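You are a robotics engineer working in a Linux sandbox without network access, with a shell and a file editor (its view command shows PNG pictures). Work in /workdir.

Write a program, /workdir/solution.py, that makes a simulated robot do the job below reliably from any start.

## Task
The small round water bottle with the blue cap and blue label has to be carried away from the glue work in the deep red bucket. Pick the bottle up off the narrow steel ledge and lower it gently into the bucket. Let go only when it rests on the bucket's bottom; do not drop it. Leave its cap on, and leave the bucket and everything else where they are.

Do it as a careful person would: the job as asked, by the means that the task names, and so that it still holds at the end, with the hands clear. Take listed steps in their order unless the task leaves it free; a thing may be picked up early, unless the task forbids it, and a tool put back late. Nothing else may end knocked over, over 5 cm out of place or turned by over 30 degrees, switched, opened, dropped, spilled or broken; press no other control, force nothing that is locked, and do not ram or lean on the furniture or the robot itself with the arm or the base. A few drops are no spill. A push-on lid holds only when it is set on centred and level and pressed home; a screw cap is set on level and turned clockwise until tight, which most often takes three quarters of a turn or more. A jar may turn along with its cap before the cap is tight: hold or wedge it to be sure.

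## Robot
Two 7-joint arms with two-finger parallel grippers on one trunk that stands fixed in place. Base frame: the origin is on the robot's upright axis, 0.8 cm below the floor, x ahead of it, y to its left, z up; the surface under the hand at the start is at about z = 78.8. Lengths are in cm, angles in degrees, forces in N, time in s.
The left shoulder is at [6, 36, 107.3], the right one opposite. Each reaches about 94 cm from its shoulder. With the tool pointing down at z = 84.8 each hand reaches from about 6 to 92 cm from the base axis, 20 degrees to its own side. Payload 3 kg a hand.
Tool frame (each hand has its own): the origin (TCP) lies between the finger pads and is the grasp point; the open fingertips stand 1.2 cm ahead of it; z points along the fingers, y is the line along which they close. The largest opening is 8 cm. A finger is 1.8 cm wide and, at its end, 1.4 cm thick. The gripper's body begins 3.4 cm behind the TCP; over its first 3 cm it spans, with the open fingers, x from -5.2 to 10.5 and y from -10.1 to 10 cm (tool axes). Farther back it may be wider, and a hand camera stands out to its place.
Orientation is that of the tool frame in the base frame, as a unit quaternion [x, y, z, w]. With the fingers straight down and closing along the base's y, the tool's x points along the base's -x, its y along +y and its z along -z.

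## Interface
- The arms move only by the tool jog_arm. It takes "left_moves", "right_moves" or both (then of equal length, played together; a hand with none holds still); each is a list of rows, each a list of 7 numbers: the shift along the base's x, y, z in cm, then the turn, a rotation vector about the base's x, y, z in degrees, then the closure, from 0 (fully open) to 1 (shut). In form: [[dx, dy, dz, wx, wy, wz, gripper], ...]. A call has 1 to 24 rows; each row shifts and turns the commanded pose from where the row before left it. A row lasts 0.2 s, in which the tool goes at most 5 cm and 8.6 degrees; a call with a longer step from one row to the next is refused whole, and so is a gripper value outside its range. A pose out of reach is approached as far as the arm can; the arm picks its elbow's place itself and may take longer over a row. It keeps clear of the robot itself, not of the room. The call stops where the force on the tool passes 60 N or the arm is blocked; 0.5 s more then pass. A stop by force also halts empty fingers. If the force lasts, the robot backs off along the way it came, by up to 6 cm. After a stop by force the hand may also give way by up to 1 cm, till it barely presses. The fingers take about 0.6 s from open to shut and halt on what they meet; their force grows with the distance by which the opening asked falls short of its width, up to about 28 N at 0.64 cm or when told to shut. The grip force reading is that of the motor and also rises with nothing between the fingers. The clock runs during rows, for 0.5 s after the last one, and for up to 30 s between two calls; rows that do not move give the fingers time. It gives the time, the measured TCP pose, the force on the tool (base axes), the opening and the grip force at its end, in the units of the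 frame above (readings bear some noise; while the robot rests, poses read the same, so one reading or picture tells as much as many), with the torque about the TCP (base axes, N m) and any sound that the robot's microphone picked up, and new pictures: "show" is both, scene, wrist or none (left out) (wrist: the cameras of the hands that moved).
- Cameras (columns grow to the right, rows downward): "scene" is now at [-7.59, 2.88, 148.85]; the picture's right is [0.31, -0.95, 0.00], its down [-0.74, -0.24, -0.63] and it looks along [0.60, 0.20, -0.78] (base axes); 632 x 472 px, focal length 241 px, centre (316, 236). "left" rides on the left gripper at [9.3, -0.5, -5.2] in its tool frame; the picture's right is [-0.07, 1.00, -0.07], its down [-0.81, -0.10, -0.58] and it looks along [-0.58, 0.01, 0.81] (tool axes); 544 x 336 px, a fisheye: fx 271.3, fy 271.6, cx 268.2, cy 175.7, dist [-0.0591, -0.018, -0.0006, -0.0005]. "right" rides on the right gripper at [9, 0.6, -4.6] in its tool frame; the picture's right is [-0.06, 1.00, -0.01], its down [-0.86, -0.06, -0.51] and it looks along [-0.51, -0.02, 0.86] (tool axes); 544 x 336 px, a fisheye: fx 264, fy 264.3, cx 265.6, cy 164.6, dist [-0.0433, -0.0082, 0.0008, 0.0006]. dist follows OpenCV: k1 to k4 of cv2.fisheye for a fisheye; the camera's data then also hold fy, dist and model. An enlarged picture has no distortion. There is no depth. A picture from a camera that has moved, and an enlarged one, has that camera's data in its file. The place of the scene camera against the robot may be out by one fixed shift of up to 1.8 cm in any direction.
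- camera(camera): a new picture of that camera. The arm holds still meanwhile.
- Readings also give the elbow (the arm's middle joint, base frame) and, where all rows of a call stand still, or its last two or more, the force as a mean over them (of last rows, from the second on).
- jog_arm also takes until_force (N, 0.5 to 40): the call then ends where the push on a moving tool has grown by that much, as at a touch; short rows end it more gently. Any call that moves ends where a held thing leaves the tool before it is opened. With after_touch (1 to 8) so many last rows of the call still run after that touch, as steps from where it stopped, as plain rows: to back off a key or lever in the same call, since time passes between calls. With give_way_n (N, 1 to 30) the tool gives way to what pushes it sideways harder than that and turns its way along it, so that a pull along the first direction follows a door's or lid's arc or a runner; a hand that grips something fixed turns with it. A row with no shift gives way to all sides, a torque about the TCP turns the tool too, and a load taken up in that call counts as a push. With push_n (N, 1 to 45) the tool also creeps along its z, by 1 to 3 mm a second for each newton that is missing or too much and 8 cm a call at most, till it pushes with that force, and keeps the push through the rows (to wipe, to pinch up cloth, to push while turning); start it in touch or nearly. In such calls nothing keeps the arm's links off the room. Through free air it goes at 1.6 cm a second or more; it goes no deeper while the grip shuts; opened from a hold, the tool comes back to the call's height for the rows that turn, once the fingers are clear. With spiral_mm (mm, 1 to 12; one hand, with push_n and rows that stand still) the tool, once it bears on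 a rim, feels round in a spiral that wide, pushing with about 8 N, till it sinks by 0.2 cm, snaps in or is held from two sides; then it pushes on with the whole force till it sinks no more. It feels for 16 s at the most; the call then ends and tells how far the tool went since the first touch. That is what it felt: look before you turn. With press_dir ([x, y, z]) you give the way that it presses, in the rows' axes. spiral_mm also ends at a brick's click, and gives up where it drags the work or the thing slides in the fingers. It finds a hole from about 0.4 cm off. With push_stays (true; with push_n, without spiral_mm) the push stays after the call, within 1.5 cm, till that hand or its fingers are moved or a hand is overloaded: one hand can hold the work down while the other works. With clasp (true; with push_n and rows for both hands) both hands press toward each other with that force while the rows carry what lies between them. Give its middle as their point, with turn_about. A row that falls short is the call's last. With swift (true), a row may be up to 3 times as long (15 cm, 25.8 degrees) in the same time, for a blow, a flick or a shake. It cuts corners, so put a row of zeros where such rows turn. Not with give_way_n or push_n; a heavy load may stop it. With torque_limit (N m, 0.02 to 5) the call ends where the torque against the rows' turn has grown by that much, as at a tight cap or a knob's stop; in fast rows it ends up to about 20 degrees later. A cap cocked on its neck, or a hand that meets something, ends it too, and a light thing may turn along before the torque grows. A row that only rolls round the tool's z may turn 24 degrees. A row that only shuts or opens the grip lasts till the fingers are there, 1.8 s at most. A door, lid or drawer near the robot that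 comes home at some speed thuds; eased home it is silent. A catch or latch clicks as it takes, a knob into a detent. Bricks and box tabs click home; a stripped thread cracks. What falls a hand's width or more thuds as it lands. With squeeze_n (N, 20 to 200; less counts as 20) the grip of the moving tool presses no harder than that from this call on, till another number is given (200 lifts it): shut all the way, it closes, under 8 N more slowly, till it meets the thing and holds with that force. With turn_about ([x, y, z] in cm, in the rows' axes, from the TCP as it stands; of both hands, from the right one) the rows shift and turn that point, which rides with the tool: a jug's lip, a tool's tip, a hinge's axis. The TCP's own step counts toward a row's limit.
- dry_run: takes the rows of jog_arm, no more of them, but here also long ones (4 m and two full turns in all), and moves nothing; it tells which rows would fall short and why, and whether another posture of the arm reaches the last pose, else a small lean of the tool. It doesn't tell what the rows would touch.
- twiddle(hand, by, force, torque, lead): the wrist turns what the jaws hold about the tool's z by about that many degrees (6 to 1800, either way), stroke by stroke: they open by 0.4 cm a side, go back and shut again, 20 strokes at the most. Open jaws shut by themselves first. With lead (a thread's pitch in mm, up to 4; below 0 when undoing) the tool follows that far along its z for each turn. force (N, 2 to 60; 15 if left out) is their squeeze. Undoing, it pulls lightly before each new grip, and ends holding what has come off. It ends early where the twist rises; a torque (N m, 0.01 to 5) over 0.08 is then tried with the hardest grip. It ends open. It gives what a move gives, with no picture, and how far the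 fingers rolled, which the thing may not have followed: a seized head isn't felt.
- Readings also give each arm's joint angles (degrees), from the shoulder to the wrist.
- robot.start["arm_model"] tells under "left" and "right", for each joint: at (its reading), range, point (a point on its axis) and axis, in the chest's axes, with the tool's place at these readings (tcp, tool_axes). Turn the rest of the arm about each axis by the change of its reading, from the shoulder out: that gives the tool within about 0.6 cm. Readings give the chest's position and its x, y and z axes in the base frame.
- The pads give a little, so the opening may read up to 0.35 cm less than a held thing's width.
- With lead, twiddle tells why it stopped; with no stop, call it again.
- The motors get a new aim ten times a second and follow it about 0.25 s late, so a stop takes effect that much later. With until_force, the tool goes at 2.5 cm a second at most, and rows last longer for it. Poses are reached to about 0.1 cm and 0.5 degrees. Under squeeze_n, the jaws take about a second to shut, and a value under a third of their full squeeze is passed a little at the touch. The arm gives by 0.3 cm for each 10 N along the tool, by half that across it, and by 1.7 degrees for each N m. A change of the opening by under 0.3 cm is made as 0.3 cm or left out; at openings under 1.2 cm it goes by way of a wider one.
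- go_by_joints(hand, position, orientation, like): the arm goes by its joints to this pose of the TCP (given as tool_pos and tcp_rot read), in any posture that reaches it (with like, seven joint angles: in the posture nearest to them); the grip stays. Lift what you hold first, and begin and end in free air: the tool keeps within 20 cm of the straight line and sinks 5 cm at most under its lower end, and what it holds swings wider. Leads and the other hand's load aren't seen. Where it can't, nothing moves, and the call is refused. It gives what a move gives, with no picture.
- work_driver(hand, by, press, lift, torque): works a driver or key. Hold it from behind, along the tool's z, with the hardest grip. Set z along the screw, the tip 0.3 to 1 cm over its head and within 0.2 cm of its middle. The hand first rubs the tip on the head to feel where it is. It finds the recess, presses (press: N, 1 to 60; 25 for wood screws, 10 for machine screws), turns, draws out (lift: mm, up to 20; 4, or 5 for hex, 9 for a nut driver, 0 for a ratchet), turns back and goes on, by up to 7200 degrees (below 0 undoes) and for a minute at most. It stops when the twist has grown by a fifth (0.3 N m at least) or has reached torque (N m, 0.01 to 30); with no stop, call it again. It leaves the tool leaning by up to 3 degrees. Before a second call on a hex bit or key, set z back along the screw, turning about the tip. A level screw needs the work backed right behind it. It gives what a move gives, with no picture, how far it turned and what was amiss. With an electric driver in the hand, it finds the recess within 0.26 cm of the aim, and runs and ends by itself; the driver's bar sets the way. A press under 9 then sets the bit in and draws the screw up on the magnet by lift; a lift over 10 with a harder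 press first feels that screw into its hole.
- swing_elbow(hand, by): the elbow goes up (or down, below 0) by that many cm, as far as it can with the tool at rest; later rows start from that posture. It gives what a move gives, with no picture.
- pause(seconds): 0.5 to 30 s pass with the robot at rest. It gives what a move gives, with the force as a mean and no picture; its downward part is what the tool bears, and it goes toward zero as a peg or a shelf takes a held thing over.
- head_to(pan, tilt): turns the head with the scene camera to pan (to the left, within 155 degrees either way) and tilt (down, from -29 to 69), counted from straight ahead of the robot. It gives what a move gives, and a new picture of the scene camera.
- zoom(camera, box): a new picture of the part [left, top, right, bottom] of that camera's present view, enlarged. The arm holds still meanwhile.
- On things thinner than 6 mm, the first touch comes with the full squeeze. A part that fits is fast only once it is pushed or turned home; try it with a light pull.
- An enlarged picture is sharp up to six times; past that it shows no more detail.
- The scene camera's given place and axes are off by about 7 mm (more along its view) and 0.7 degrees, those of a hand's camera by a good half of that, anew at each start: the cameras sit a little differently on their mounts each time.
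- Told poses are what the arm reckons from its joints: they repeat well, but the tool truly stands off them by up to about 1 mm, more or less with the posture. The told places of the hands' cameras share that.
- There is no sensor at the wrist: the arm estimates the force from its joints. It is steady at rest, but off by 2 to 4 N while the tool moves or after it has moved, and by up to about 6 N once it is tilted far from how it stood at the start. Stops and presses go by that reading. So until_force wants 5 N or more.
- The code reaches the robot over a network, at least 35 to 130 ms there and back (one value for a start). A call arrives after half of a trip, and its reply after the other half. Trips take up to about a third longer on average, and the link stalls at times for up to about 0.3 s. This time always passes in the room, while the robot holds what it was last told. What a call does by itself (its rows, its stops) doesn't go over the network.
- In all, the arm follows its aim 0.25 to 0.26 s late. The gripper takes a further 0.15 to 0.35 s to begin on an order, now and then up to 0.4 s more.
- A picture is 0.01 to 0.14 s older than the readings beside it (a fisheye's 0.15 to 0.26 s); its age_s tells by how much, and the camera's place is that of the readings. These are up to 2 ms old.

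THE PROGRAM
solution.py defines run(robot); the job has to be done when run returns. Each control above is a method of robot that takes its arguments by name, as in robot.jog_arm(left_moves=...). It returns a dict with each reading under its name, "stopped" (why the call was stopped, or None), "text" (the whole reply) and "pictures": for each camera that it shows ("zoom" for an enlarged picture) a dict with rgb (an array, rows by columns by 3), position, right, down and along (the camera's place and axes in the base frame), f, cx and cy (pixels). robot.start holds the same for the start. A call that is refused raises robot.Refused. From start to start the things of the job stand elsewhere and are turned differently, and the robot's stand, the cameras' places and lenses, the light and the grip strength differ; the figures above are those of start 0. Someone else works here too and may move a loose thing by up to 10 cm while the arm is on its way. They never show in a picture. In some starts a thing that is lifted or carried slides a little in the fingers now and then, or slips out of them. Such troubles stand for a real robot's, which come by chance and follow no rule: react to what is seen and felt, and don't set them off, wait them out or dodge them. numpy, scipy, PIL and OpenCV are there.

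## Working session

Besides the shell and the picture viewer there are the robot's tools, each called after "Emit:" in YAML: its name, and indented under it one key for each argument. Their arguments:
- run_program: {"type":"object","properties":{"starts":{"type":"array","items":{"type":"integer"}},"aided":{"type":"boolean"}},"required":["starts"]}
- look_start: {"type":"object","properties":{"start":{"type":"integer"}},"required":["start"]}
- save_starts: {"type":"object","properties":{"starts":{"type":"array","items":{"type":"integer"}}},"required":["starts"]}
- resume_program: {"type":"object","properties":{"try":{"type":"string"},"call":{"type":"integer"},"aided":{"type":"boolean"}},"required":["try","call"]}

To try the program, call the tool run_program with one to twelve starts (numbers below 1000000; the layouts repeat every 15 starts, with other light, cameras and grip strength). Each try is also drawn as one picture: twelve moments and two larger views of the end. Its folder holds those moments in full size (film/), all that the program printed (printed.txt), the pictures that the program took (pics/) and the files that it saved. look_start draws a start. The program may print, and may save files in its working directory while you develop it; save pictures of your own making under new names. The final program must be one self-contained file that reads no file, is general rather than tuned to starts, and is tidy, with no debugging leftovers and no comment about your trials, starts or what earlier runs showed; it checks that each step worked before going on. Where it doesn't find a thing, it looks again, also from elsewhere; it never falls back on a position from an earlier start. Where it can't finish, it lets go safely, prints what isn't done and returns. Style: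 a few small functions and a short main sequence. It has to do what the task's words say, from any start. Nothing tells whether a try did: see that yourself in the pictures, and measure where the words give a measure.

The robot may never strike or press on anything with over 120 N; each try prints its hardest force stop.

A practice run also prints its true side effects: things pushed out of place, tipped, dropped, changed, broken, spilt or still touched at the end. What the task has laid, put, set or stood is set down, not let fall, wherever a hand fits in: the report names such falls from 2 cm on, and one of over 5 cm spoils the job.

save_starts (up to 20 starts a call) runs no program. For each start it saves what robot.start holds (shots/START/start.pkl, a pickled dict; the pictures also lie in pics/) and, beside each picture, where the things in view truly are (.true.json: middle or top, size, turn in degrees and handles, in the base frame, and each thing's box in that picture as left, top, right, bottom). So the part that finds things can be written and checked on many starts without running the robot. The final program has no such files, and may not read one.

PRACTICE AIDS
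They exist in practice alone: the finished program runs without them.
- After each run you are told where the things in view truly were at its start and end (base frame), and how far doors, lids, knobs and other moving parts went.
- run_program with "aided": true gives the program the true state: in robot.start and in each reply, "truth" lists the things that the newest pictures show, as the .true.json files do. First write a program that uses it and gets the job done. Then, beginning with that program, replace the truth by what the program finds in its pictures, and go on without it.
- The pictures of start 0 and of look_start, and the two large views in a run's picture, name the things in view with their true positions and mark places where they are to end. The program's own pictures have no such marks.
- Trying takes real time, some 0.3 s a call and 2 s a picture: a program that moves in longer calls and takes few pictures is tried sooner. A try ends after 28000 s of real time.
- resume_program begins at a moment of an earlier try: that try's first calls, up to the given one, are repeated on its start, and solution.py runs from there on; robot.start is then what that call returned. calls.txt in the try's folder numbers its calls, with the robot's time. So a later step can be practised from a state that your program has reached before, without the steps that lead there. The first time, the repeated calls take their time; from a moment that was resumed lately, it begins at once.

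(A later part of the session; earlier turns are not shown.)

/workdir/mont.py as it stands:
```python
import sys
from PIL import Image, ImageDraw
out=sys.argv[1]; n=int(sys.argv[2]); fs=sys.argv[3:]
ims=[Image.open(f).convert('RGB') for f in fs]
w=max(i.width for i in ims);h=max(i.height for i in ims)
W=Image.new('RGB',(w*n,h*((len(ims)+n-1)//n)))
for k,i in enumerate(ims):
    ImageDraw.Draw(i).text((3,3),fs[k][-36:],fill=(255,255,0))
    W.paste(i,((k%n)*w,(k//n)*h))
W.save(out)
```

```bash
cd /workdir && cat main.py && cat debug_tail.py
```

```text
"""Stand the small water bottle in the red bucket, carrying it upright by its cap.

The hand only just fits into the bucket and the cap is small, so both are located by fitting their
outlines in the hand camera, whose mounting error is first measured by sighting the cap from several
poses. Lengths are in cm and angles in degrees. A thing's place is the middle of its top.
"""
from collections import namedtuple

import cv2
import numpy as np
from scipy import ndimage
from scipy.optimize import least_squares
from scipy.spatial.transform import Rotation

UP = np.array([0.0, 0.0, 1.0])
FLAT = np.array([1.0, 1.0, 0.0])

# An upright, cut-off cone of one colour: its RGB channel, and the purities of that colour which,
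# depending on the light, part it from its surroundings.
Cone = namedtuple("Cone", "channel levels top_radius foot_radius height")
BUCKET = Cone(0, (0.3, 0.4, 0.5, 0.6), 13.8, 10.2, 26.5)
CAP = Cone(2, (0.12, 0.18, 0.24, 0.3, 0.37, 0.45), 1.68, 1.65, 2.0)
BOTTLE_HEIGHT = 15.1

GRIP_DEPTH = 1.05       # of the TCP under the cap's top
HOVER = 21.0            # of the TCP over the cap's top: the empty hand clears the rim
CARRY = 17.5            # of the TCP over the rim: the held bottle clears it
HAND_MIDDLE = 0.7       # the hand with its camera is centred this far along the tool's x
TOUCH_FORCE = 6.0
ATTEMPTS = 5


class Trouble(Exception):
    """A step did not work out."""


# ---------------------------------------------------------------- outlines in pictures

def project(pic, points):
    """Pixel columns and rows of points given in the base frame."""
    offset = points - pic["position"]
    x, y, z = (offset @ pic[axis] for axis in ("right", "down", "along"))
    if pic.get("model") == "fisheye":
        radius = np.hypot(x, y) + 1e-9
        angle = np.minimum(np.arctan2(radius, z), 1.4)
        gain = angle * np.polyval([*pic["dist"][::-1], 1], angle ** 2) / radius
    else:
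        gain = 1 / np.maximum(z, 1e-3)
    return np.array([pic["cx"] + pic["f"] * gain * x, pic["cy"] + pic.get("fy", pic["f"]) * gain * y]) - 0.5


def remounted(pic, mount):
    """The picture with its camera shifted by mount[:3] and turned by mount[3:], in its own axes."""
    axes = np.array([pic["right"], pic["down"], pic["along"]])
    right, down, along = Rotation.from_rotvec(mount[3:] @ axes, degrees=True).apply(axes)
    return {**pic, "position": pic["position"] + mount[:3] @ axes, "right": right, "down": down, "along": along}


def purity_at(pic, cone, points):
    """How purely the picture shows the cone's colour at these points (NaN out of view)."""
    rgb = cv2.GaussianBlur(pic["rgb"].astype(np.float32), (0, 0), 0.8)
    lead = rgb[..., cone.channel] - np.delete(rgb, cone.channel, 2).max(2)
    return ndimage.map_coordinates(lead / (rgb.max(2) + 12), project(pic, points)[::-1], order=1, cval=np.nan)


def outline(pic, cone, top, count):
    """The cone's outline seen from above: offsets from its top, and their outward directions."""
    angle = np.linspace(0, 2 * np.pi, count, endpoint=False)
    outward = np.c_[np.cos(angle), np.sin(angle), np.zeros(count)]
    normal = outward * cone.height - UP * (cone.top_radius - cone.foot_radius)
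    near = (pic["position"] - top) @ normal.T > cone.top_radius * cone.height
    foot = outward * cone.foot_radius - UP * cone.height
    return np.where(near[..., None], foot, outward * cone.top_radius), outward


def search(pic, cone, middle, spans, step):
    """Yield the likeliest places in a box: the cone's colour lies inside its outline and not outside."""
    axes = [m + step * np.arange(-(s // step), s // step + 1) for m, s in zip(middle, spans)]
    tops = np.stack(np.meshgrid(*axes), -1).reshape(-1, 3)
    offsets, outward = outline(pic, cone, tops, 20)
    margin = 0.45 * np.sqrt(cone.top_radius)
    rings = np.array([tops[:, None] + offsets + k * margin * outward for k in (-2, -1, 1, 4)])
    purity = purity_at(pic, cone, rings)
    inside, outside = np.minimum(*purity[:2]), np.fmax(*purity[2:])
    gaps = (np.nan_to_num(np.minimum(inside - level, level - outside), nan=-1) for level in cone.levels)
    score = np.max([np.clip(0.5 + gap / 0.1, 0, 1).mean(1) for gap in gaps], 0)
    score -= 0.1 * np.linalg.norm(tops - middle, axis=1) / max(spans)
    for _ in range(5):
        best = score.argmax()
        if score[best] < 0.35:
            return
        yield tops[best]
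        score[np.linalg.norm((tops - tops[best]) * FLAT, axis=1) < 2 * cone.top_radius] = 0


def edge_rays(pic, cone, top, size, reach, count):
    """Rays to where the colour ends within reach of the outline, and the offsets that they belong to."""
    offsets, outward = outline(pic, cone, top, count)
    lines = (top + size * offsets)[:, None] + np.linspace(-reach, reach, 41)[:, None] * outward[:, None]
    purity = purity_at(pic, cone, lines)
    level = max(cone.levels[0], 0.7 * np.percentile(np.nan_to_num(purity[:, :10]), 70))
    drop = np.nan_to_num(purity[:, :-4] - purity[:, 4:]) * (np.fmax.accumulate(purity, 1)[:, :-4] > level)
    line, edge = np.arange(count), drop.argmax(1)
    found = (drop[line, edge] > 0.05) & (purity[line, np.minimum(edge + 8, 40)] < level)
    return lines[line, edge + 2][found] - pic["position"], offsets[found]


def fit(pic, cone, guess, height_known=False, count=72):
    """Refine the cone's place; also give the share of its outline that the picture bears out.

    One view can't tell size from distance, so either the height or the size is kept as it is.
    """
    def misses(state):
        wanted = state[:3] + state[3] * offsets - pic["position"]
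        crossing = pic["position"] + rays * (wanted[:, 2] / rays[:, 2])[:, None]
        return (np.hypot(*(crossing - state[:3]).T[:2]) - state[3] * np.hypot(*offsets.T[:2])) / slack

    def costs(state):
        kept = (state[2] - guess[2]) / 0.01 if height_known else (state[3] - 1) / 0.001
        miss = misses(state)
        return np.r_[np.sign(miss) * np.sqrt(np.log1p(miss ** 2)), kept, (state[3] - 1) / 0.03]

    slack = 0.045 * np.sqrt(cone.top_radius)
    state = np.r_[guess, 1.0]
    for reach in (18, 12, 7):
        rays, offsets = edge_rays(pic, cone, state[:3], state[3], reach * slack, count)
        state = least_squares(costs, state).x
    return state[:3], np.sum(np.abs(misses(state)) < 2) / count * (abs(state[3] - 1) < 0.15)


def triangulate(sightings):
    """From (picture, rough place) pairs: the place, the camera's mounting error, the worst miss in degrees."""
    def costs(state):
        misses = [(project(remounted(pic, state[3:]), state[:3]) - project(pic, seen)) / pic["f"]
                  for pic, seen in sightings]
        return np.r_[np.degrees(np.ravel(misses)) / 0.1, state[3:] / 0.3]

    result = least_squares(costs, np.r_[sightings[0][1], np.zeros(6)])
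    return result.x[:3], result.x[3:], 0.1 * np.abs(result.fun[:-6]).max()


# ---------------------------------------------------------------- the arm

def apart(a, b):
    """Level distance between two places."""
    return np.linalg.norm((a - b) * FLAT)


def heading(start, goal):
    """Level unit vector from start toward goal."""
    return (goal - start) * FLAT / apart(goal, start)


def facing(direction, lean=0.0):
    """Fingers down and the hand camera looking along direction; the wrist leans that way by lean."""
    yaw = np.degrees(np.arctan2(direction[1], direction[0]))
    return Rotation.from_euler("ZY", [yaw, 180 + lean], degrees=True)


class Arm:
    """One arm with its gripper and hand camera."""

    def __init__(self, robot, side):
        self.robot, self.side = robot, side
        self.inward = np.array([0.0, 1.0 if side == "right" else -1.0, 0.0])
        self.reply = robot.start
        self.closure = 0.0
        self.mount = np.zeros(6)

    @property
    def place(self):
        return np.array(self.reply[f"{self.side}_tool_pos"])

    @property
    def turn(self):
        return Rotation.from_quat(self.reply[f"{self.side}_tcp_rot"])

    @property
    def holds_cap(self):
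        return self.closure == 1 and abs(self.reply[f"{self.side}_finger_gap"] - 2 * CAP.top_radius) < 0.8

    def jog(self, shift, twist=(0, 0, 0), step=3.0, **options):
        """Shift and turn the tool evenly; tell whether that ran to its end."""
        count = int(max(np.linalg.norm(shift) / step, np.linalg.norm(twist) / 8)) + 1
        row = [*(np.r_[shift, twist] / count).tolist(), self.closure]
        for done in range(0, count, 24):
            self.reply = self.robot.jog_arm(**{f"{self.side}_moves": [row] * min(24, count - done)}, **options)
            if self.reply["stopped"]:
                return False
        return True

    def move(self, place, turn=None, step=3.0):
        """Go straight to a pose, or as near to it as the arm reaches."""
        twist = np.zeros(3) if turn is None else (turn * self.turn.inv()).as_rotvec(degrees=True)
        if not self.jog(place - self.place, twist, step):
            raise Trouble(self.reply["stopped"])

    def reach(self, place, turn=None, step=3.0):
        """Go straight to a pose that has to be met."""
        for _ in range(2):
            self.move(place, turn, step)
            if np.linalg.norm(place - self.place) < 0.35:
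                return
        raise Trouble(f"the {self.side} hand does not reach {place.round(1)}")

    def rise(self, height):
        if self.place[2] < height - 0.5:
            self.move(self.place * FLAT + height * UP, step=2.5)

    def grip(self, closure):
        self.closure = closure
        self.jog(np.zeros(3))

    def look(self):
        return remounted(self.robot.camera(camera=self.side)["pictures"][self.side], self.mount)

    def enlarge(self, pic, point):
        """An enlarged picture of the surroundings of a point that the present picture shows."""
        size = np.array(pic["rgb"].shape[1::-1])
        half = np.clip(4.5 * pic["f"] / np.linalg.norm(point - pic["position"]), 45, size.min() / 2)
        middle = np.clip(project(pic, point), half, size - half)
        box = np.r_[middle - half, middle + half].astype(int).tolist()
        return remounted(self.robot.zoom(camera=self.side, box=box)["pictures"]["zoom"], self.mount)


# ---------------------------------------------------------------- finding the bucket and the bottle

def see_bucket(pic, middle, spans):
    """The bucket's place within a box, or None."""
    for guess in search(pic, BUCKET, middle, spans, 2.0):
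        rim, share = fit(pic, BUCKET, guess)
        if share > 0.3 and np.linalg.norm(rim - guess) < 6:
            return rim
    return None


def see_cap(arm, middle, span, height_known=False):
    """The enlarged picture and the place of the standing bottle's cap near middle, or None."""
    pic = arm.look()
    for guess in (*search(pic, CAP, middle, (span, span, 0), 0.4), middle):
        enlarged = arm.enlarge(pic, guess)
        cap, share = fit(enlarged, CAP, guess, height_known)
        if share > 0.68 and abs(cap[2] - guess[2]) < 5:
            return enlarged, cap
    return None


def follow_cap(arm, cap, height_known=False):
    """Like see_cap, for a bottle that was just seen at cap and may have been moved since."""
    sighting = see_cap(arm, cap, 13, height_known)
    if sighting is None:
        raise Trouble("the bottle is no longer in sight")
    return sighting


def find_bucket(robot):
    """The bucket's rough place, from the head camera."""
    chest = np.array(robot.start["chest position"])
    for pan, tilt in ((0, 46), (20, 40), (-20, 40), (0, 60)):
        pic = robot.head_to(pan=pan, tilt=tilt)["pictures"]["scene"]
        rim = see_bucket(pic, chest + [55, 0, 0], (35, 50, 12))
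        if rim is not None:
            return rim
    raise Trouble("the red bucket is not in sight")


def find_bottle(arms, rim):
    """Look down on the ledge at each side of the bucket; give the arm that sees the cap, and its place."""
    for arm in arms:
        for ahead, aside, direction in ((3, 28, arm.inward), (-4, 23, (1, 0)), (0, 12, arm.inward)):
            arm.move(rim + [ahead, 0, CARRY] - aside * arm.inward, facing(direction))
            middle = rim - aside * arm.inward - (BUCKET.height - BOTTLE_HEIGHT) * UP
            sighting = see_cap(arm, middle, 28)
            if sighting is not None:
                return arm, sighting[1]
        park(arm)
    raise Trouble("no standing bottle is in sight")


def calibrate(arm, cap, rim):
    """Sight the cap from several poses, which tells the camera's mounting error; give the cap's place."""
    toward = heading(cap, rim)
    across = np.cross(toward, UP) * arm.inward[1]
    arm.mount = np.zeros(6)
    sightings = []
    for direction, lean, back, height in ((across, 0, 0, HOVER), (toward, 0, 0, HOVER), (toward, 20, 0, HOVER),
                                          (toward, -20, 0, HOVER), (toward, 0, 9, 15)):
        turn = facing(direction, lean)
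        arm.move(cap + turn.apply([back, 0, -height]), turn)
        sightings.append(follow_cap(arm, cap))
        cap = sightings[0][1]
    cap, mount, miss = triangulate(sightings)
    if miss > 0.35:
        raise Trouble("the sightings of the bottle disagree")
    arm.mount = mount
    return cap


def view_bucket(arm, rim, toward):
    """The bucket's exact place, seen from over its rim."""
    for back in (7, 14, 0):
        arm.move(rim - back * toward + CARRY * UP, facing(toward))
        seen = see_bucket(arm.look(), rim, (14, 14, 4))
        if seen is not None:
            return seen
    raise Trouble("the hand camera does not see the bucket")


# ---------------------------------------------------------------- the job

def park(arm):
    """Take the hand up and to its own side, clear of the work and of the head camera's view."""
    rest = np.array(arm.robot.start["chest position"]) + [35, 0, 22] - 44 * arm.inward
    arm.rise(rest[2] - 8)
    arm.move(rest, facing((1, 0)), step=4.0)


def approach(arm, cap, rim):
    """Bring the open fingers to just over the cap, the hand's flat side toward the bucket."""
    for _ in range(ATTEMPTS):
        arm.rise(cap[2] + HOVER)
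        turn = facing(heading(cap, rim))
        for height, leeway in ((HOVER, 1.0), (3.5, 0.7)):
            arm.reach(cap + height * UP, turn)
            before, cap = cap, follow_cap(arm, cap, height_known=True)[1]
            if apart(cap, before) > leeway:
                break
        else:
            return cap
    raise Trouble("the bottle does not stay in its place")


def pick_up(arm, cap):
    arm.reach(cap - GRIP_DEPTH * UP, step=1.0)
    arm.grip(1)
    if not arm.holds_cap:
        raise Trouble("the fingers missed the cap")
    arm.move(arm.place + 2 * UP, step=0.7)
    if not arm.holds_cap:
        raise Trouble("the bottle slipped out as it was lifted")


def centre_over(arm, rim):
    """Carry the bottle over the bucket until the whole hand is centred on it; give the bucket's place."""
    toward = arm.turn.apply([-1, 0, 0]) * FLAT
    arm.rise(rim[2] + CARRY)
    for _ in range(ATTEMPTS):
        before, rim = rim, view_bucket(arm, rim, toward)
        if apart(rim, before) < 1.5:
            arm.move(rim + CARRY * UP)
            arm.reach(rim + HAND_MIDDLE * toward + 12 * UP)
            seen = see_bucket(arm.look(), rim, (4, 4, 0))
            if seen is not None and apart(seen, rim) < 1:
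                return rim
            arm.rise(rim[2] + CARRY)
    raise Trouble("the hand could not be centred over the bucket")


def set_down(arm, height):
    """Lower the bottle until it bears, with the TCP at about that height, and only then let go."""
    arm.reach(arm.place * FLAT + (height + 3) * UP, step=1.5)
    touched_at = np.inf
    while arm.holds_cap and arm.place[2] > height - 1:
        if not arm.jog((height - 1.5 - arm.place[2]) * UP, step=0.2, until_force=TOUCH_FORCE):
            # The force reading is noisy: a touch counts once a second one confirms it.
            if arm.holds_cap and touched_at - arm.place[2] < 0.15:
                arm.grip(0)
                return
            touched_at = arm.place[2]
    raise Trouble("the bottle met no support" if arm.holds_cap else "the bottle slipped out")


def withdraw(arm, rim):
    """Lift the open hand out of the bucket and check that the bottle stands in it."""
    cap = arm.place + GRIP_DEPTH * UP
    arm.move(arm.place + 4 * UP, step=1.0)
    arm.rise(rim[2] + 12)
    if apart(follow_cap(arm, cap)[1], rim) > BUCKET.foot_radius:
        raise Trouble("the bottle is not in the bucket")


def put_back(arm, cap, rim):
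    """Return the held bottle to where it stood."""
    if apart(arm.place, cap) > 1:
        arm.rise(rim[2] + CARRY)
        arm.move(cap * FLAT + (rim[2] + CARRY) * UP)
    set_down(arm, cap[2] - GRIP_DEPTH)


def stow_bottle(robot, arms):
    for arm in arms:
        park(arm)
    rim = find_bucket(robot)
    arm, cap = find_bottle(arms, rim)
    if apart(cap, rim) < BUCKET.foot_radius:
        return
    cap = calibrate(arm, cap, rim)
    arm.rise(rim[2] + CARRY)
    rim = view_bucket(arm, rim, heading(cap, rim))
    cap = approach(arm, cap, rim)
    try:
        pick_up(arm, cap)
        rim = centre_over(arm, rim)
        set_down(arm, cap[2] - GRIP_DEPTH)
    finally:
        if arm.holds_cap:
            put_back(arm, cap, rim)
        elif arm.closure:
            arm.grip(0)
    withdraw(arm, rim)


def run(robot):
    arms = [Arm(robot, "right"), Arm(robot, "left")]
    for _ in range(ATTEMPTS):
        try:
            stow_bottle(robot, arms)
            print("Done: the bottle stands in the bucket.")
            return
        except (Trouble, robot.Refused) as trouble:
            print(f"Setback: {trouble}.")
    print("Not done: the bottle has not been set down in the bucket.")


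# ======== development logging
import pickle as _pk
np.set_printoptions(precision=2, suppress=True, linewidth=200)
_LOG=[]; _F=[]
def _w(*a): _F.append(' '.join(str(x) for x in a))
def _wrap(name, fmt):
    f=globals()[name]
    def g(*a,**k):
        if fmt is None: _w('>>',name)
        r=f(*a,**k)
        if fmt: _w('  ',name,fmt(a,k,r))
        return r
    globals()[name]=g
_wrap('fit',lambda a,k,r:f"ch{a[1].channel} guess {a[2]} -> {r[0]} {r[1]:.2f}")
_wrap('triangulate',lambda a,k,r:f"{r[0]} {r[1]} miss {r[2]:.2f}")
for _n in ['find_bucket','find_bottle','calibrate','view_bucket','approach','pick_up','centre_over','set_down','withdraw','put_back','stand_up','find_fallen']:
    if _n in globals(): _wrap(_n,None)
class _Spy:
    def __init__(s,r): s._r=r; s.start=r.start; s.Refused=r.Refused; s.n=0
    def __getattr__(s,n):
        f=getattr(s._r,n)
        def g(**k):
            r=f(**k); s.n+=1
            _LOG.append((s.n,n,k,r))
            if n=='jog_arm':
                h='right' if 'right_moves' in k else 'left'
                tr=' '.join(f"{t['centre']} tilt {t['tilt']}" for t in r.get('truth',[]) if t['name']=='small water bottle')
                extra=[l for l in r['text'].split('\n') if not l.startswith(('t:','left','right','chest','head'))]
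                _w(s.n,h,r['t'],r[h+'_tool_pos'],r[h+'_ft_force'],r[h+'_finger_gap'],r[h+'_finger_force'],extra or '',tr)
            else: _w(s.n,n)
            return r
        return g
_run=run
def run(robot):
    try: _run(_Spy(robot))
    finally:
        open('dbg.txt','w').write('\n'.join(_F)+'\n'); _pk.dump(_LOG,open('log.pkl','wb'))
```

Emit:
run_program:
  starts: [1000,2001,3002,4003,5004,6005,7006,8007,9008,10009,11010,12011]

```text
start 1000: the program ran to its end; ended at 58 s after 47 calls; force stops 0; side effects: none; picture: runs/008_start1000/film.png
truly, at the start (base frame, cm): small water bottle middle [47.6, -13.1, 85.2], turned -3.0 degrees; red bucket middle [51.8, 9.4, 91.1], turned 87.0 degrees; red bucket handle middle [65.0, 8.6, 101.7], turned to 93.0 degrees (shut 93.0, open -93.0); screw cap middle [47.6, -13.1, 92.2], turned -3.0 degrees
truly, at the end (base frame, cm): small water bottle middle [51.8, 10.0, 85.6], turned -3.0 degrees; red bucket middle [51.8, 9.4, 91.1], turned 87.0 degrees; red bucket handle middle [65.0, 8.6, 101.7], turned to 93.0 degrees (shut 93.0, open -93.0); screw cap middle [51.8, 10.0, 92.6], turned -3.0 degrees
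truly, parts that move: red bucket handle turns from 93 (shut) to -93 (open) degrees: 93 at the start, 93 to 93 on the way, 93 at the end; ninth entry curtain strip turns from 0 (shut) to 60 (open) degrees: -0 at the start, -0 to -0 on the way, -0 at the end
Done: the bottle stands in the bucket.

start 2001: the program ran to its end; ended at 57 s after 47 calls; force stops 0; side effects: none; picture: runs/008_start2001/film.png
truly, at the start (base frame, cm): small water bottle middle [54.6, -12.3, 86.3], turned 100.0 degrees; red bucket middle [52.8, 12.2, 92.1], turned 94.0 degrees; screw cap middle [54.6, -12.3, 93.2], turned 100.0 degrees; red bucket handle middle [66.0, 13.3, 102.7], turned to 93.0 degrees (shut 93.0, open -93.0)
truly, at the end (base frame, cm): small water bottle middle [52.6, 12.9, 86.7], turned 99.0 degrees; red bucket middle [52.8, 12.2, 92.1], turned 94.0 degrees; red bucket handle middle [66.0, 13.3, 102.7], turned to 93.0 degrees (shut 93.0, open -93.0); screw cap middle [52.6, 12.9, 93.6], turned 99.0 degrees
truly, parts that move: red bucket handle turns from 93 (shut) to -93 (open) degrees: 93 at the start, 93 to 93 on the way, 93 at the end; ninth entry curtain strip turns from 0 (shut) to 60 (open) degrees: -0 at the start, -0 to -0 on the way, -0 at the end
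Done: the bottle stands in the bucket.

start 3002: the program ran to its end; ended at 96 s after 104 calls; force stops 0; side effects: none; picture: runs/008_start3002/film.png
truly, at the start (base frame, cm): small water bottle middle [65.5, -7.1, 84.4], turned 132.0 degrees; red bucket middle [54.0, 12.4, 90.3], turned 94.0 degrees; screw cap middle [65.5, -7.1, 91.4], turned 132.0 degrees; red bucket handle middle [67.2, 13.3, 100.8], turned to 93.0 degrees (shut 93.0, open -93.0)
truly, at the end (base frame, cm): small water bottle middle [65.5, -7.1, 84.4], turned 132.0 degrees; red bucket middle [54.0, 12.4, 90.3], turned 94.0 degrees; red bucket handle middle [67.2, 13.3, 100.8], turned to 93.0 degrees (shut 93.0, open -93.0); screw cap middle [65.5, -7.1, 91.4], turned 132.0 degrees; small blue bowl middle [56.1, -20.0, 79.5], turned 117.0 degrees; glued upper middle [81.5, 5.1, 78.5]; glued upper middle [82.4, -8.4, 78.5]; glued upper middle [80.6, 19.4, 78.5]
truly, parts that move: red bucket handle turns from 93 (shut) to -93 (open) degrees: 93 at the start, 93 to 93 on the way, 93 at the end
Setback: the bottle is no longer in sight.
Setback: the bottle is no longer in sight.
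Setback: the bottle is no longer in sight.
Setback: the bottle is no longer in sight.
Setback: the bottle is no longer in sight.
Not done: the bottle has not been set down in the bucket.

start 4003: the program ran to its end; ended at 58 s after 47 calls; force stops 0; side effects: none; picture: runs/008_start4003/film.png
truly, at the start (base frame, cm): small water bottle middle [50.9, -7.0, 86.1], turned -43.0 degrees; red bucket middle [51.1, 14.0, 91.9], turned 87.0 degrees; red bucket handle middle [64.4, 13.2, 102.5], turned to 93.0 degrees (shut 93.0, open -93.0); screw cap middle [50.9, -7.0, 93.0], turned -43.0 degrees
truly, at the end (base frame, cm): small water bottle middle [51.1, 14.7, 86.5], turned -42.0 degrees; red bucket middle [51.1, 14.0, 91.9], turned 87.0 degrees; red bucket handle middle [64.4, 13.2, 102.5], turned to 93.0 degrees (shut 93.0, open -93.0); screw cap middle [51.1, 14.7, 93.4], turned -42.0 degrees
truly, parts that move: red bucket handle turns from 93 (shut) to -93 (open) degrees: 93 at the start, 93 to 93 on the way, 93 at the end; ninth entry curtain strip turns from 0 (shut) to 60 (open) degrees: -0 at the start, -0 to -0 on the way, -0 at the end
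Done: the bottle stands in the bucket.

start 5004: the program ran to its end; ended at 62 s after 47 calls; force stops 0; side effects: none; picture: runs/008_start5004/film.png
truly, at the start (base frame, cm): small water bottle middle [46.6, -7.9, 86.0], turned -132.0 degrees; red bucket middle [53.2, 11.4, 91.9], turned 87.0 degrees; red bucket handle middle [66.4, 10.8, 102.4], turned to 93.0 degrees (shut 93.0, open -93.0); screw cap middle [46.6, -7.9, 93.0], turned -132.0 degrees
truly, at the end (base frame, cm): small water bottle middle [53.3, 12.0, 86.4], turned -133.0 degrees; red bucket middle [53.2, 11.4, 91.9], turned 87.0 degrees; red bucket handle middle [66.4, 10.8, 102.4], turned to 93.0 degrees (shut 93.0, open -93.0); screw cap middle [53.3, 12.0, 93.4], turned -133.0 degrees
truly, parts that move: red bucket handle turns from 93 (shut) to -93 (open) degrees: 93 at the start, 93 to 93 on the way, 93 at the end
Done: the bottle stands in the bucket.

start 6005: the program ran to its end; ended at 57 s after 47 calls; force stops 0; side effects: none; picture: runs/008_start6005/film.png
truly, at the start (base frame, cm): small water bottle middle [47.7, -17.9, 86.1], turned 89.0 degrees; red bucket middle [52.3, 4.6, 91.9], turned 84.0 degrees; screw cap middle [47.7, -17.9, 93.0], turned 89.0 degrees; red bucket handle middle [65.5, 3.2, 102.5], turned to 93.0 degrees (shut 93.0, open -93.0); brush in the cup middle [52.3, -39.2, 86.9], turned -29.0 degrees
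truly, at the end (base frame, cm): small water bottle middle [52.4, 5.1, 86.5], turned 89.0 degrees; red bucket middle [52.3, 4.6, 91.9], turned 84.0 degrees; red bucket handle middle [65.5, 3.2, 102.5], turned to 93.0 degrees (shut 93.0, open -93.0); screw cap middle [52.4, 5.1, 93.4], turned 89.0 degrees
truly, parts that move: red bucket handle turns from 93 (shut) to -93 (open) degrees: 93 at the start, 93 to 93 on the way, 93 at the end; ninth entry curtain strip turns from 0 (shut) to 60 (open) degrees: -0 at the start, -0 to -0 on the way, -0 at the end
Done: the bottle stands in the bucket.

start 7006: the program ran to its end; ended at 57 s after 47 calls; force stops 0; side effects: none; picture: runs/008_start7006/film.png
truly, at the start (base frame, cm): small water bottle middle [43.1, -12.1, 85.9], turned -165.0 degrees; red bucket middle [48.1, 11.3, 91.7], turned 92.0 degrees; red bucket handle middle [61.4, 11.7, 102.3], turned to 93.0 degrees (shut 93.0, open -93.0); screw cap middle [43.1, -12.1, 92.8], turned -165.0 degrees
truly, at the end (base frame, cm): small water bottle middle [48.2, 12.0, 86.3], turned -165.0 degrees; red bucket middle [48.1, 11.3, 91.7], turned 92.0 degrees; red bucket handle middle [61.4, 11.7, 102.3], turned to 93.0 degrees (shut 93.0, open -93.0); screw cap middle [48.2, 12.0, 93.2], turned -165.0 degrees
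truly, parts that move: red bucket handle turns from 93 (shut) to -93 (open) degrees: 93 at the start, 93 to 93 on the way, 93 at the end; ninth entry curtain strip turns from 0 (shut) to 60 (open) degrees: -0 at the start, -0 to -0 on the way, -0 at the end
Done: the bottle stands in the bucket.

start 8007: the program ran to its end; ended at 58 s after 47 calls; force stops 0; side effects: none; picture: runs/008_start8007/film.png
truly, at the start (base frame, cm): small water bottle middle [59.4, -13.1, 84.5], turned -152.0 degrees; red bucket middle [54.5, 8.7, 90.3], turned 86.0 degrees; red bucket handle middle [67.7, 7.7, 100.9], turned to 93.0 degrees (shut 93.0, open -93.0); screw cap middle [59.4, -13.1, 91.4], turned -152.0 degrees
truly, at the end (base frame, cm): small water bottle middle [54.4, 9.3, 84.9], turned -152.0 degrees; red bucket middle [54.5, 8.7, 90.3], turned 86.0 degrees; red bucket handle middle [67.7, 7.7, 100.9], turned to 93.0 degrees (shut 93.0, open -93.0); screw cap middle [54.4, 9.3, 91.8], turned -152.0 degrees
truly, parts that move: red bucket handle turns from 93 (shut) to -93 (open) degrees: 93 at the start, 93 to 93 on the way, 93 at the end; ninth entry curtain strip turns from 0 (shut) to 60 (open) degrees: -0 at the start, -0 to -0 on the way, -0 at the end; eighth entry curtain strip turns from 0 (shut) to 60 (open) degrees: -0 at the start, -0 to -0 on the way, -0 at the end
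Done: the bottle stands in the bucket.

start 9008: the program ran to its end; ended at 60 s after 47 calls; force stops 0; side effects: none; picture: runs/008_start9008/film.png
truly, at the start (base frame, cm): small water bottle middle [45.0, -2.3, 86.2], turned 18.0 degrees; red bucket middle [49.4, 18.4, 92.1], turned 95.0 degrees; red bucket handle middle [62.6, 19.5, 102.7], turned to 93.0 degrees (shut 93.0, open -93.0); screw cap middle [45.0, -2.3, 93.2], turned 18.0 degrees; brush in the cup middle [57.6, -31.5, 87.1], turned 22.0 degrees
truly, at the end (base frame, cm): small water bottle middle [49.4, 18.9, 86.6], turned 18.0 degrees; red bucket middle [49.4, 18.4, 92.1], turned 95.0 degrees; red bucket handle middle [62.6, 19.5, 102.7], turned to 93.0 degrees (shut 93.0, open -93.0); screw cap middle [49.4, 18.9, 93.6], turned 18.0 degrees
truly, parts that move: red bucket handle turns from 93 (shut) to -93 (open) degrees: 93 at the start, 93 to 93 on the way, 93 at the end
Done: the bottle stands in the bucket.

start 10009: the program ran to its end; ended at 58 s after 47 calls; force stops 0; side effects: none; picture: runs/008_start10009/film.png
truly, at the start (base frame, cm): small water bottle middle [48.2, -13.4, 85.7], turned 0.0 degrees; red bucket middle [55.6, 6.7, 91.5], turned 86.0 degrees; red bucket handle middle [68.8, 5.7, 102.1], turned to 93.0 degrees (shut 93.0, open -93.0); screw cap middle [48.2, -13.4, 92.6], turned 0.0 degrees
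truly, at the end (base frame, cm): small water bottle middle [55.6, 7.1, 86.1], turned -1.0 degrees; red bucket middle [55.6, 6.7, 91.5], turned 86.0 degrees; red bucket handle middle [68.8, 5.7, 102.1], turned to 93.0 degrees (shut 93.0, open -93.0); screw cap middle [55.6, 7.1, 93.0], turned -1.0 degrees
truly, parts that move: red bucket handle turns from 93 (shut) to -93 (open) degrees: 93 at the start, 93 to 93 on the way, 93 at the end
Done: the bottle stands in the bucket.

start 11010: the program ran to its end; ended at 56 s after 47 calls; force stops 0; side effects: none; picture: runs/008_start11010/film.png
truly, at the start (base frame, cm): small water bottle middle [46.2, -17.9, 86.2], turned -91.0 degrees; red bucket middle [51.5, 10.9, 92.0], turned -87.0 degrees; red bucket handle middle [38.3, 10.3, 102.6], turned to 93.0 degrees (shut 93.0, open -93.0); screw cap middle [46.2, -17.9, 93.1], turned -91.0 degrees
truly, at the end (base frame, cm): small water bottle middle [51.7, 11.6, 86.6], turned -91.0 degrees; red bucket middle [51.5, 10.9, 92.0], turned -87.0 degrees; red bucket handle middle [38.3, 10.3, 102.6], turned to 93.0 degrees (shut 93.0, open -93.0); screw cap middle [51.7, 11.6, 93.5], turned -91.0 degrees; glued upper middle [76.8, 7.5, 80.3]; glued upper middle [75.1, 21.8, 80.3]
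truly, parts that move: red bucket handle turns from 93 (shut) to -93 (open) degrees: 93 at the start, 93 to 93 on the way, 93 at the end; ninth entry curtain strip turns from 0 (shut) to 60 (open) degrees: -0 at the start, -0 to -0 on the way, -0 at the end
Done: the bottle stands in the bucket.

start 12011: the program ran to its end; ended at 57 s after 47 calls; force stops 0; side effects: none; picture: runs/008_start12011/film.png
truly, at the start (base frame, cm): small water bottle middle [49.2, -21.4, 85.3], turned 74.0 degrees; red bucket middle [57.0, -0.8, 91.1], turned 83.0 degrees; small white box middle [58.2, -76.0, 116.6], turned 87.0 degrees; red bucket handle middle [70.2, -2.4, 101.7], turned to 93.0 degrees (shut 93.0, open -93.0); screw cap middle [49.2, -21.4, 92.2], turned 74.0 degrees; bottle of cleaner middle [72.3, -77.3, 125.8], turned 146.0 degrees; screw cap middle [72.3, -77.3, 136.2], turned 146.0 degrees; brush in the cup middle [51.6, -46.5, 86.1], turned -32.0 degrees; brush in the cup middle [50.2, -48.9, 86.2], turned -33.0 degrees
truly, at the end (base frame, cm): small water bottle middle [57.1, -0.6, 85.7], turned 74.0 degrees; red bucket middle [57.0, -0.8, 91.1], turned 83.0 degrees; red bucket handle middle [70.2, -2.4, 101.7], turned to 93.0 degrees (shut 93.0, open -93.0); screw cap middle [57.1, -0.6, 92.6], turned 74.0 degrees
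truly, parts that move: red bucket handle turns from 93 (shut) to -93 (open) degrees: 93 at the start, 93 to 93 on the way, 93 at the end; ninth entry curtain strip turns from 0 (shut) to 60 (open) degrees: -0 at the start, -0 to -0 on the way, -0 at the end
Done: the bottle stands in the bucket.
```

```bash
cd /workdir && head -50 runs/008_start3002/dbg.txt; ls runs/008_start3002/pics | head -30
```

```text
1 right 2.6 [35.01, -43.94, 129.34] [1.4, 0.1, -0.1] 8.0 0.1  
2 left 4.1 [35.0, 44.04, 129.23] [0.1, -1.5, 0.3] 8.0 0.1  
>> find_bucket
3 head_to
   fit ch0 guess [ 53.    12.01 103.3 ] -> [ 52.64  12.32 102.81] 0.74
>> find_bottle
4 right 8.9 [55.67, -15.75, 120.44] [1.2, -1.5, 0.6] 8.0 0.1  
5 camera
6 zoom
   fit ch2 guess [65.44 -6.48 91.41] -> [64.85 -7.02 92.59] 0.94
>> calibrate
7 right 11.6 [64.88, -7.11, 113.54] [0.9, -1.5, 0.1] 8.0 0.0  
8 camera
9 zoom
   fit ch2 guess [65.65 -6.22 92.59] -> [65.46 -6.57 92.33] 1.00
10 right 14.9 [65.54, -6.59, 113.31] [-0.2, -0.6, 0.4] 8.0 0.0  
11 camera
12 zoom
   fit ch2 guess [65.46 -6.97 92.33] -> [65.   -7.13 92.45] 1.00
13 right 16.5 [61.63, -0.39, 111.99] [1.0, -0.5, 0.1] 8.0 0.1  
14 camera
15 zoom
   fit ch2 guess [65.06 -6.57 92.33] -> [65.18 -6.98 96.18] 0.46
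16 zoom
   fit ch2 guess [74.26 -9.37 92.33] -> [75.57 -9.24 88.75] 0.33
17 zoom
   fit ch2 guess [73.06  1.43 92.33] -> [ 70.29  -2.58 106.18] 0.31
18 zoom
   fit ch2 guess [ 59.46 -13.77  92.33] -> [ 64.    -8.33 121.86] 0.00
19 zoom
   fit ch2 guess [74.26 -5.77 92.33] -> [76.77 -6.36 85.37] 0.43
20 zoom
   fit ch2 guess [65.46 -6.57 92.33] -> [65.2  -6.94 96.24] 0.51
21 right 19.4 [61.59, -0.45, 121.31] [1.4, -0.1, -1.2] 8.0 0.1  
22 right 23.2 [35.01, -43.99, 129.27] [0.6, 0.2, -0.2] 8.0 0.0  
23 left 23.9 [34.99, 44.01, 129.35] [0.3, -0.4, -2.6] 8.0 0.1  
>> find_bucket
24 head_to
   fit ch0 guess [ 53.    12.01 103.3 ] -> [ 52.68  12.34 102.79] 0.74
>> find_bottle
25 right 28.6 [55.73, -15.61, 120.44] [1.0, -0.3, -0.4] 8.0 0.0  
26 camera
27 zoom
   fit ch2 guess [65.48 -6.46 91.39] -> [64.84 -7.03 92.62] 0.94
>> calibrate
28 right 31.3 [64.83, -7.04, 113.49] [0.7, -0.6, -0.3] 8.0 0.0  
29 camera
30 zoom
   fit ch2 guess [65.64 -6.23 92.62] -> [65.45 -6.59 92.44] 1.00
31 right 34.6 [65.42, -6.6, 113.58] [0.6, -0.6, -0.4] 8.0 0.1  
000_left.json
000_left.png
000_right.json
000_right.png
000_scene.json
000_scene.png
003_scene.json
003_scene.png
005_right.json
005_right.png
006_zoom.json
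006_zoom.png
009_right.json
009_right.png
010_zoom.json
010_zoom.png
012_right.json
012_right.png
013_zoom.json
013_zoom.png
015_right.json
015_right.png
017_zoom.json
017_zoom.png
018_zoom.json
018_zoom.png
019_zoom.json
019_zoom.png
020_zoom.json
020_zoom.png
```

View /workdir/runs/008_start3002/film.png

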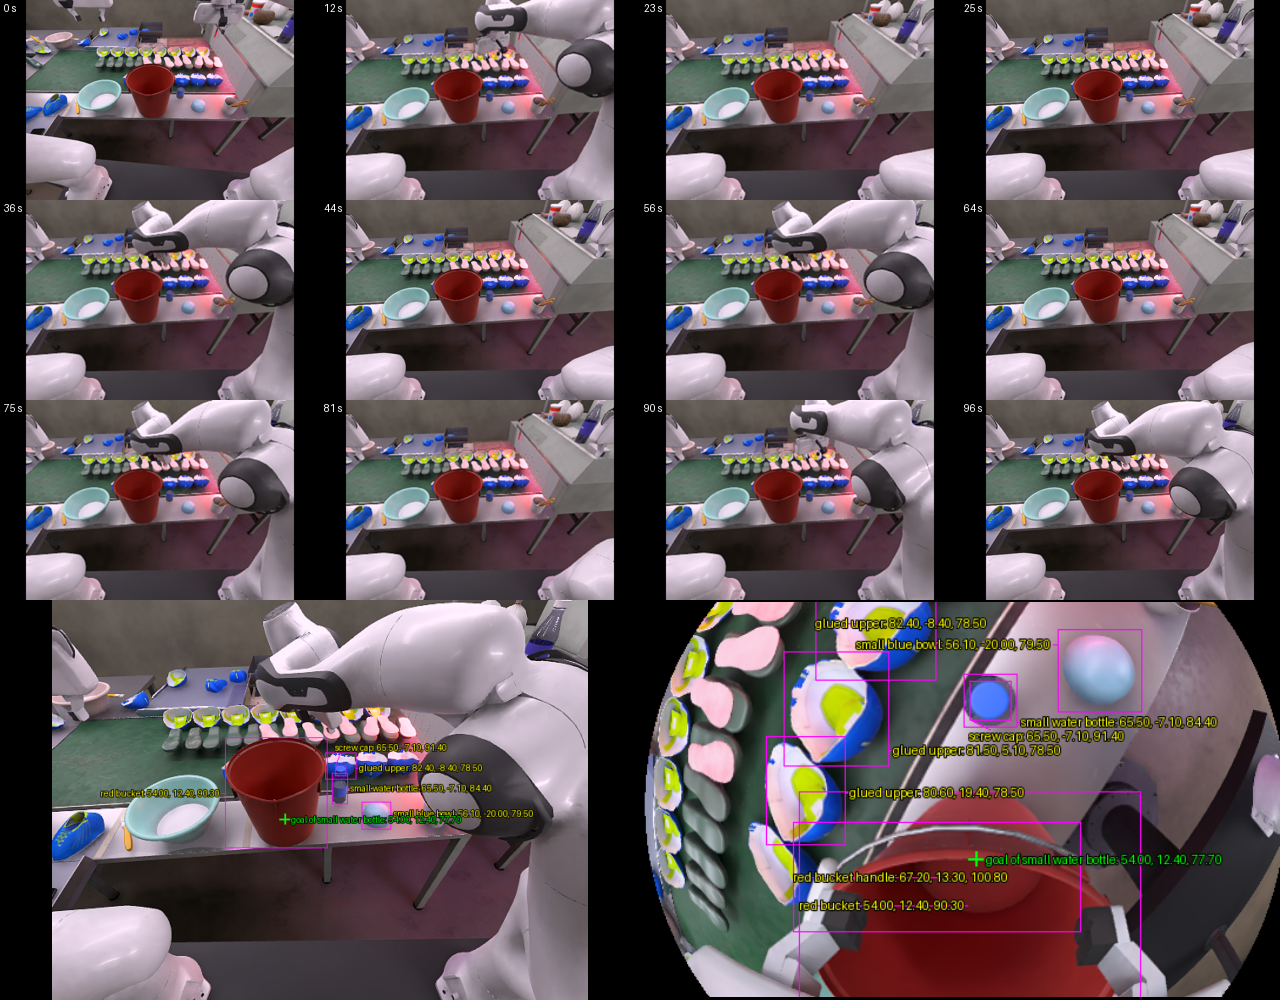

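```bash
cd /workdir && python mont.py m.png 2 runs/008_start3002/pics/006_zoom.png runs/008_start3002/pics/010_zoom.png runs/008_start3002/pics/013_zoom.png runs/008_start3002/pics/017_zoom.png; cat ev.py
```

```text
import os; os.environ['OMP_NUM_THREADS']='1'; os.environ['OPENBLAS_NUM_THREADS']='1'
from main import *
import pickle,glob,json,sys,re,time
from multiprocessing import Pool
np.set_printoptions(precision=2,suppress=True,linewidth=200)
def truth(s):
    T={t['name']:t for t in json.load(open(f'shots/{s%15}/pics/000_scene.true.json'))['things']}
    z0=T['small water bottle']['foot_top_z'][0]
    return np.r_[T['small water bottle']['centre'][:2],z0+15.13],np.r_[T['red bucket']['centre'][:2],z0+26.5]
AUG={'none':(1,[1,1,1],1),'bright':(1.25,[1,1,1],1),'dark':(.55,[1,1,1],1),'warm':(1,[1.1,1,.9],1),'cold':(1,[.9,1,1.1],1),'pale':(1,[1,1,1],.7)}
def aug(p,a):
    g,c,sat=AUG[a]; x=p['rgb'].astype(float); m=x.mean(2,keepdims=True)
    return {**p,'rgb':np.clip((m+(x-m)*sat)*g*np.array(c),0,255).astype(np.uint8)}
def job(f):
    cv2.setNumThreads(1)
    s=int(re.search(r'start(\d+)',f)[1]); cap,rim=truth(s); out=[]
    held=False; st=None; first=True
    for n,name,k,r in pickle.load(open(f,'rb'))[:50]:
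        if name=='jog_arm': st=r; held=held or r['right_finger_gap']<5
        if name not in('camera','zoom','head_to'): continue
        p0=list(r['pictures'].values())[0]
        overb=apart(np.array(st['right_tool_pos']),rim)<9
        for a in AUG:
            p=aug(p0,a)
            if name=='head_to' or (name=='camera' and overb):
                if name=='camera' and st['right_tool_pos'][2]<rim[2]+8: continue
                g=next(search(p,BUCKET,*((np.array([55,0,107.3]),(35,50,12)) if name=='head_to' else (rim+[3,-3,1],(14,14,4))),2.),None)
                e,q=fit(p,BUCKET,g) if g is not None else (rim*0,0)
                out.append((name+' bucket',a,s,n,apart(e,rim),q))
            elif held: pass
            elif name=='camera':
                sp=28 if first else 13
                G=list(search(p,CAP,cap+([-8,-6,2] if first else [3,3,.5]),(sp,sp,0),.4))
                rk=[i for i,g in enumerate(G) if apart(g,cap)<3]
                out.append(('search',a,s,n,rk[0] if rk else 9,1))
            elif np.linalg.norm(project(p,cap)-272)<120:
                e,q=fit(p,CAP,cap+[.2,.2,0]); out.append(('zoom',a,s,n,np.linalg.norm(e-cap),q))
            else:
                d=p['along']+p['right']*(272-p['cx'])/p['f']+p['down']*(272-p['cy'])/p['f']
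                e,q=fit(p,CAP,p['position']+d*(cap[2]-p['position'][2])/d[2])
                if apart(e,cap)>3: out.append(('false',a,s,n,q,q))
        if name=='camera': first=False
    return out
if __name__=='__main__':
    with Pool() as P: O=sum(P.map(job,sorted(sum((glob.glob(f'runs/{g}_*/log.pkl') for g in sys.argv[1:]),[]))),[])
    for kind in sorted({o[0] for o in O}):
        for a in AUG:
            X=[o for o in O if o[:2]==(kind,a)]
            w=max(X,key=lambda o:o[4]); l=min(X,key=lambda o:o[5])
            print(f'{kind:15s}{a:7s} n={len(X)} mean {np.mean([o[4] for o in X]):.2f} worst {w[4]:.2f} @{w[2:4]} minq {l[5]:.2f} @{l[2:4]}')
```

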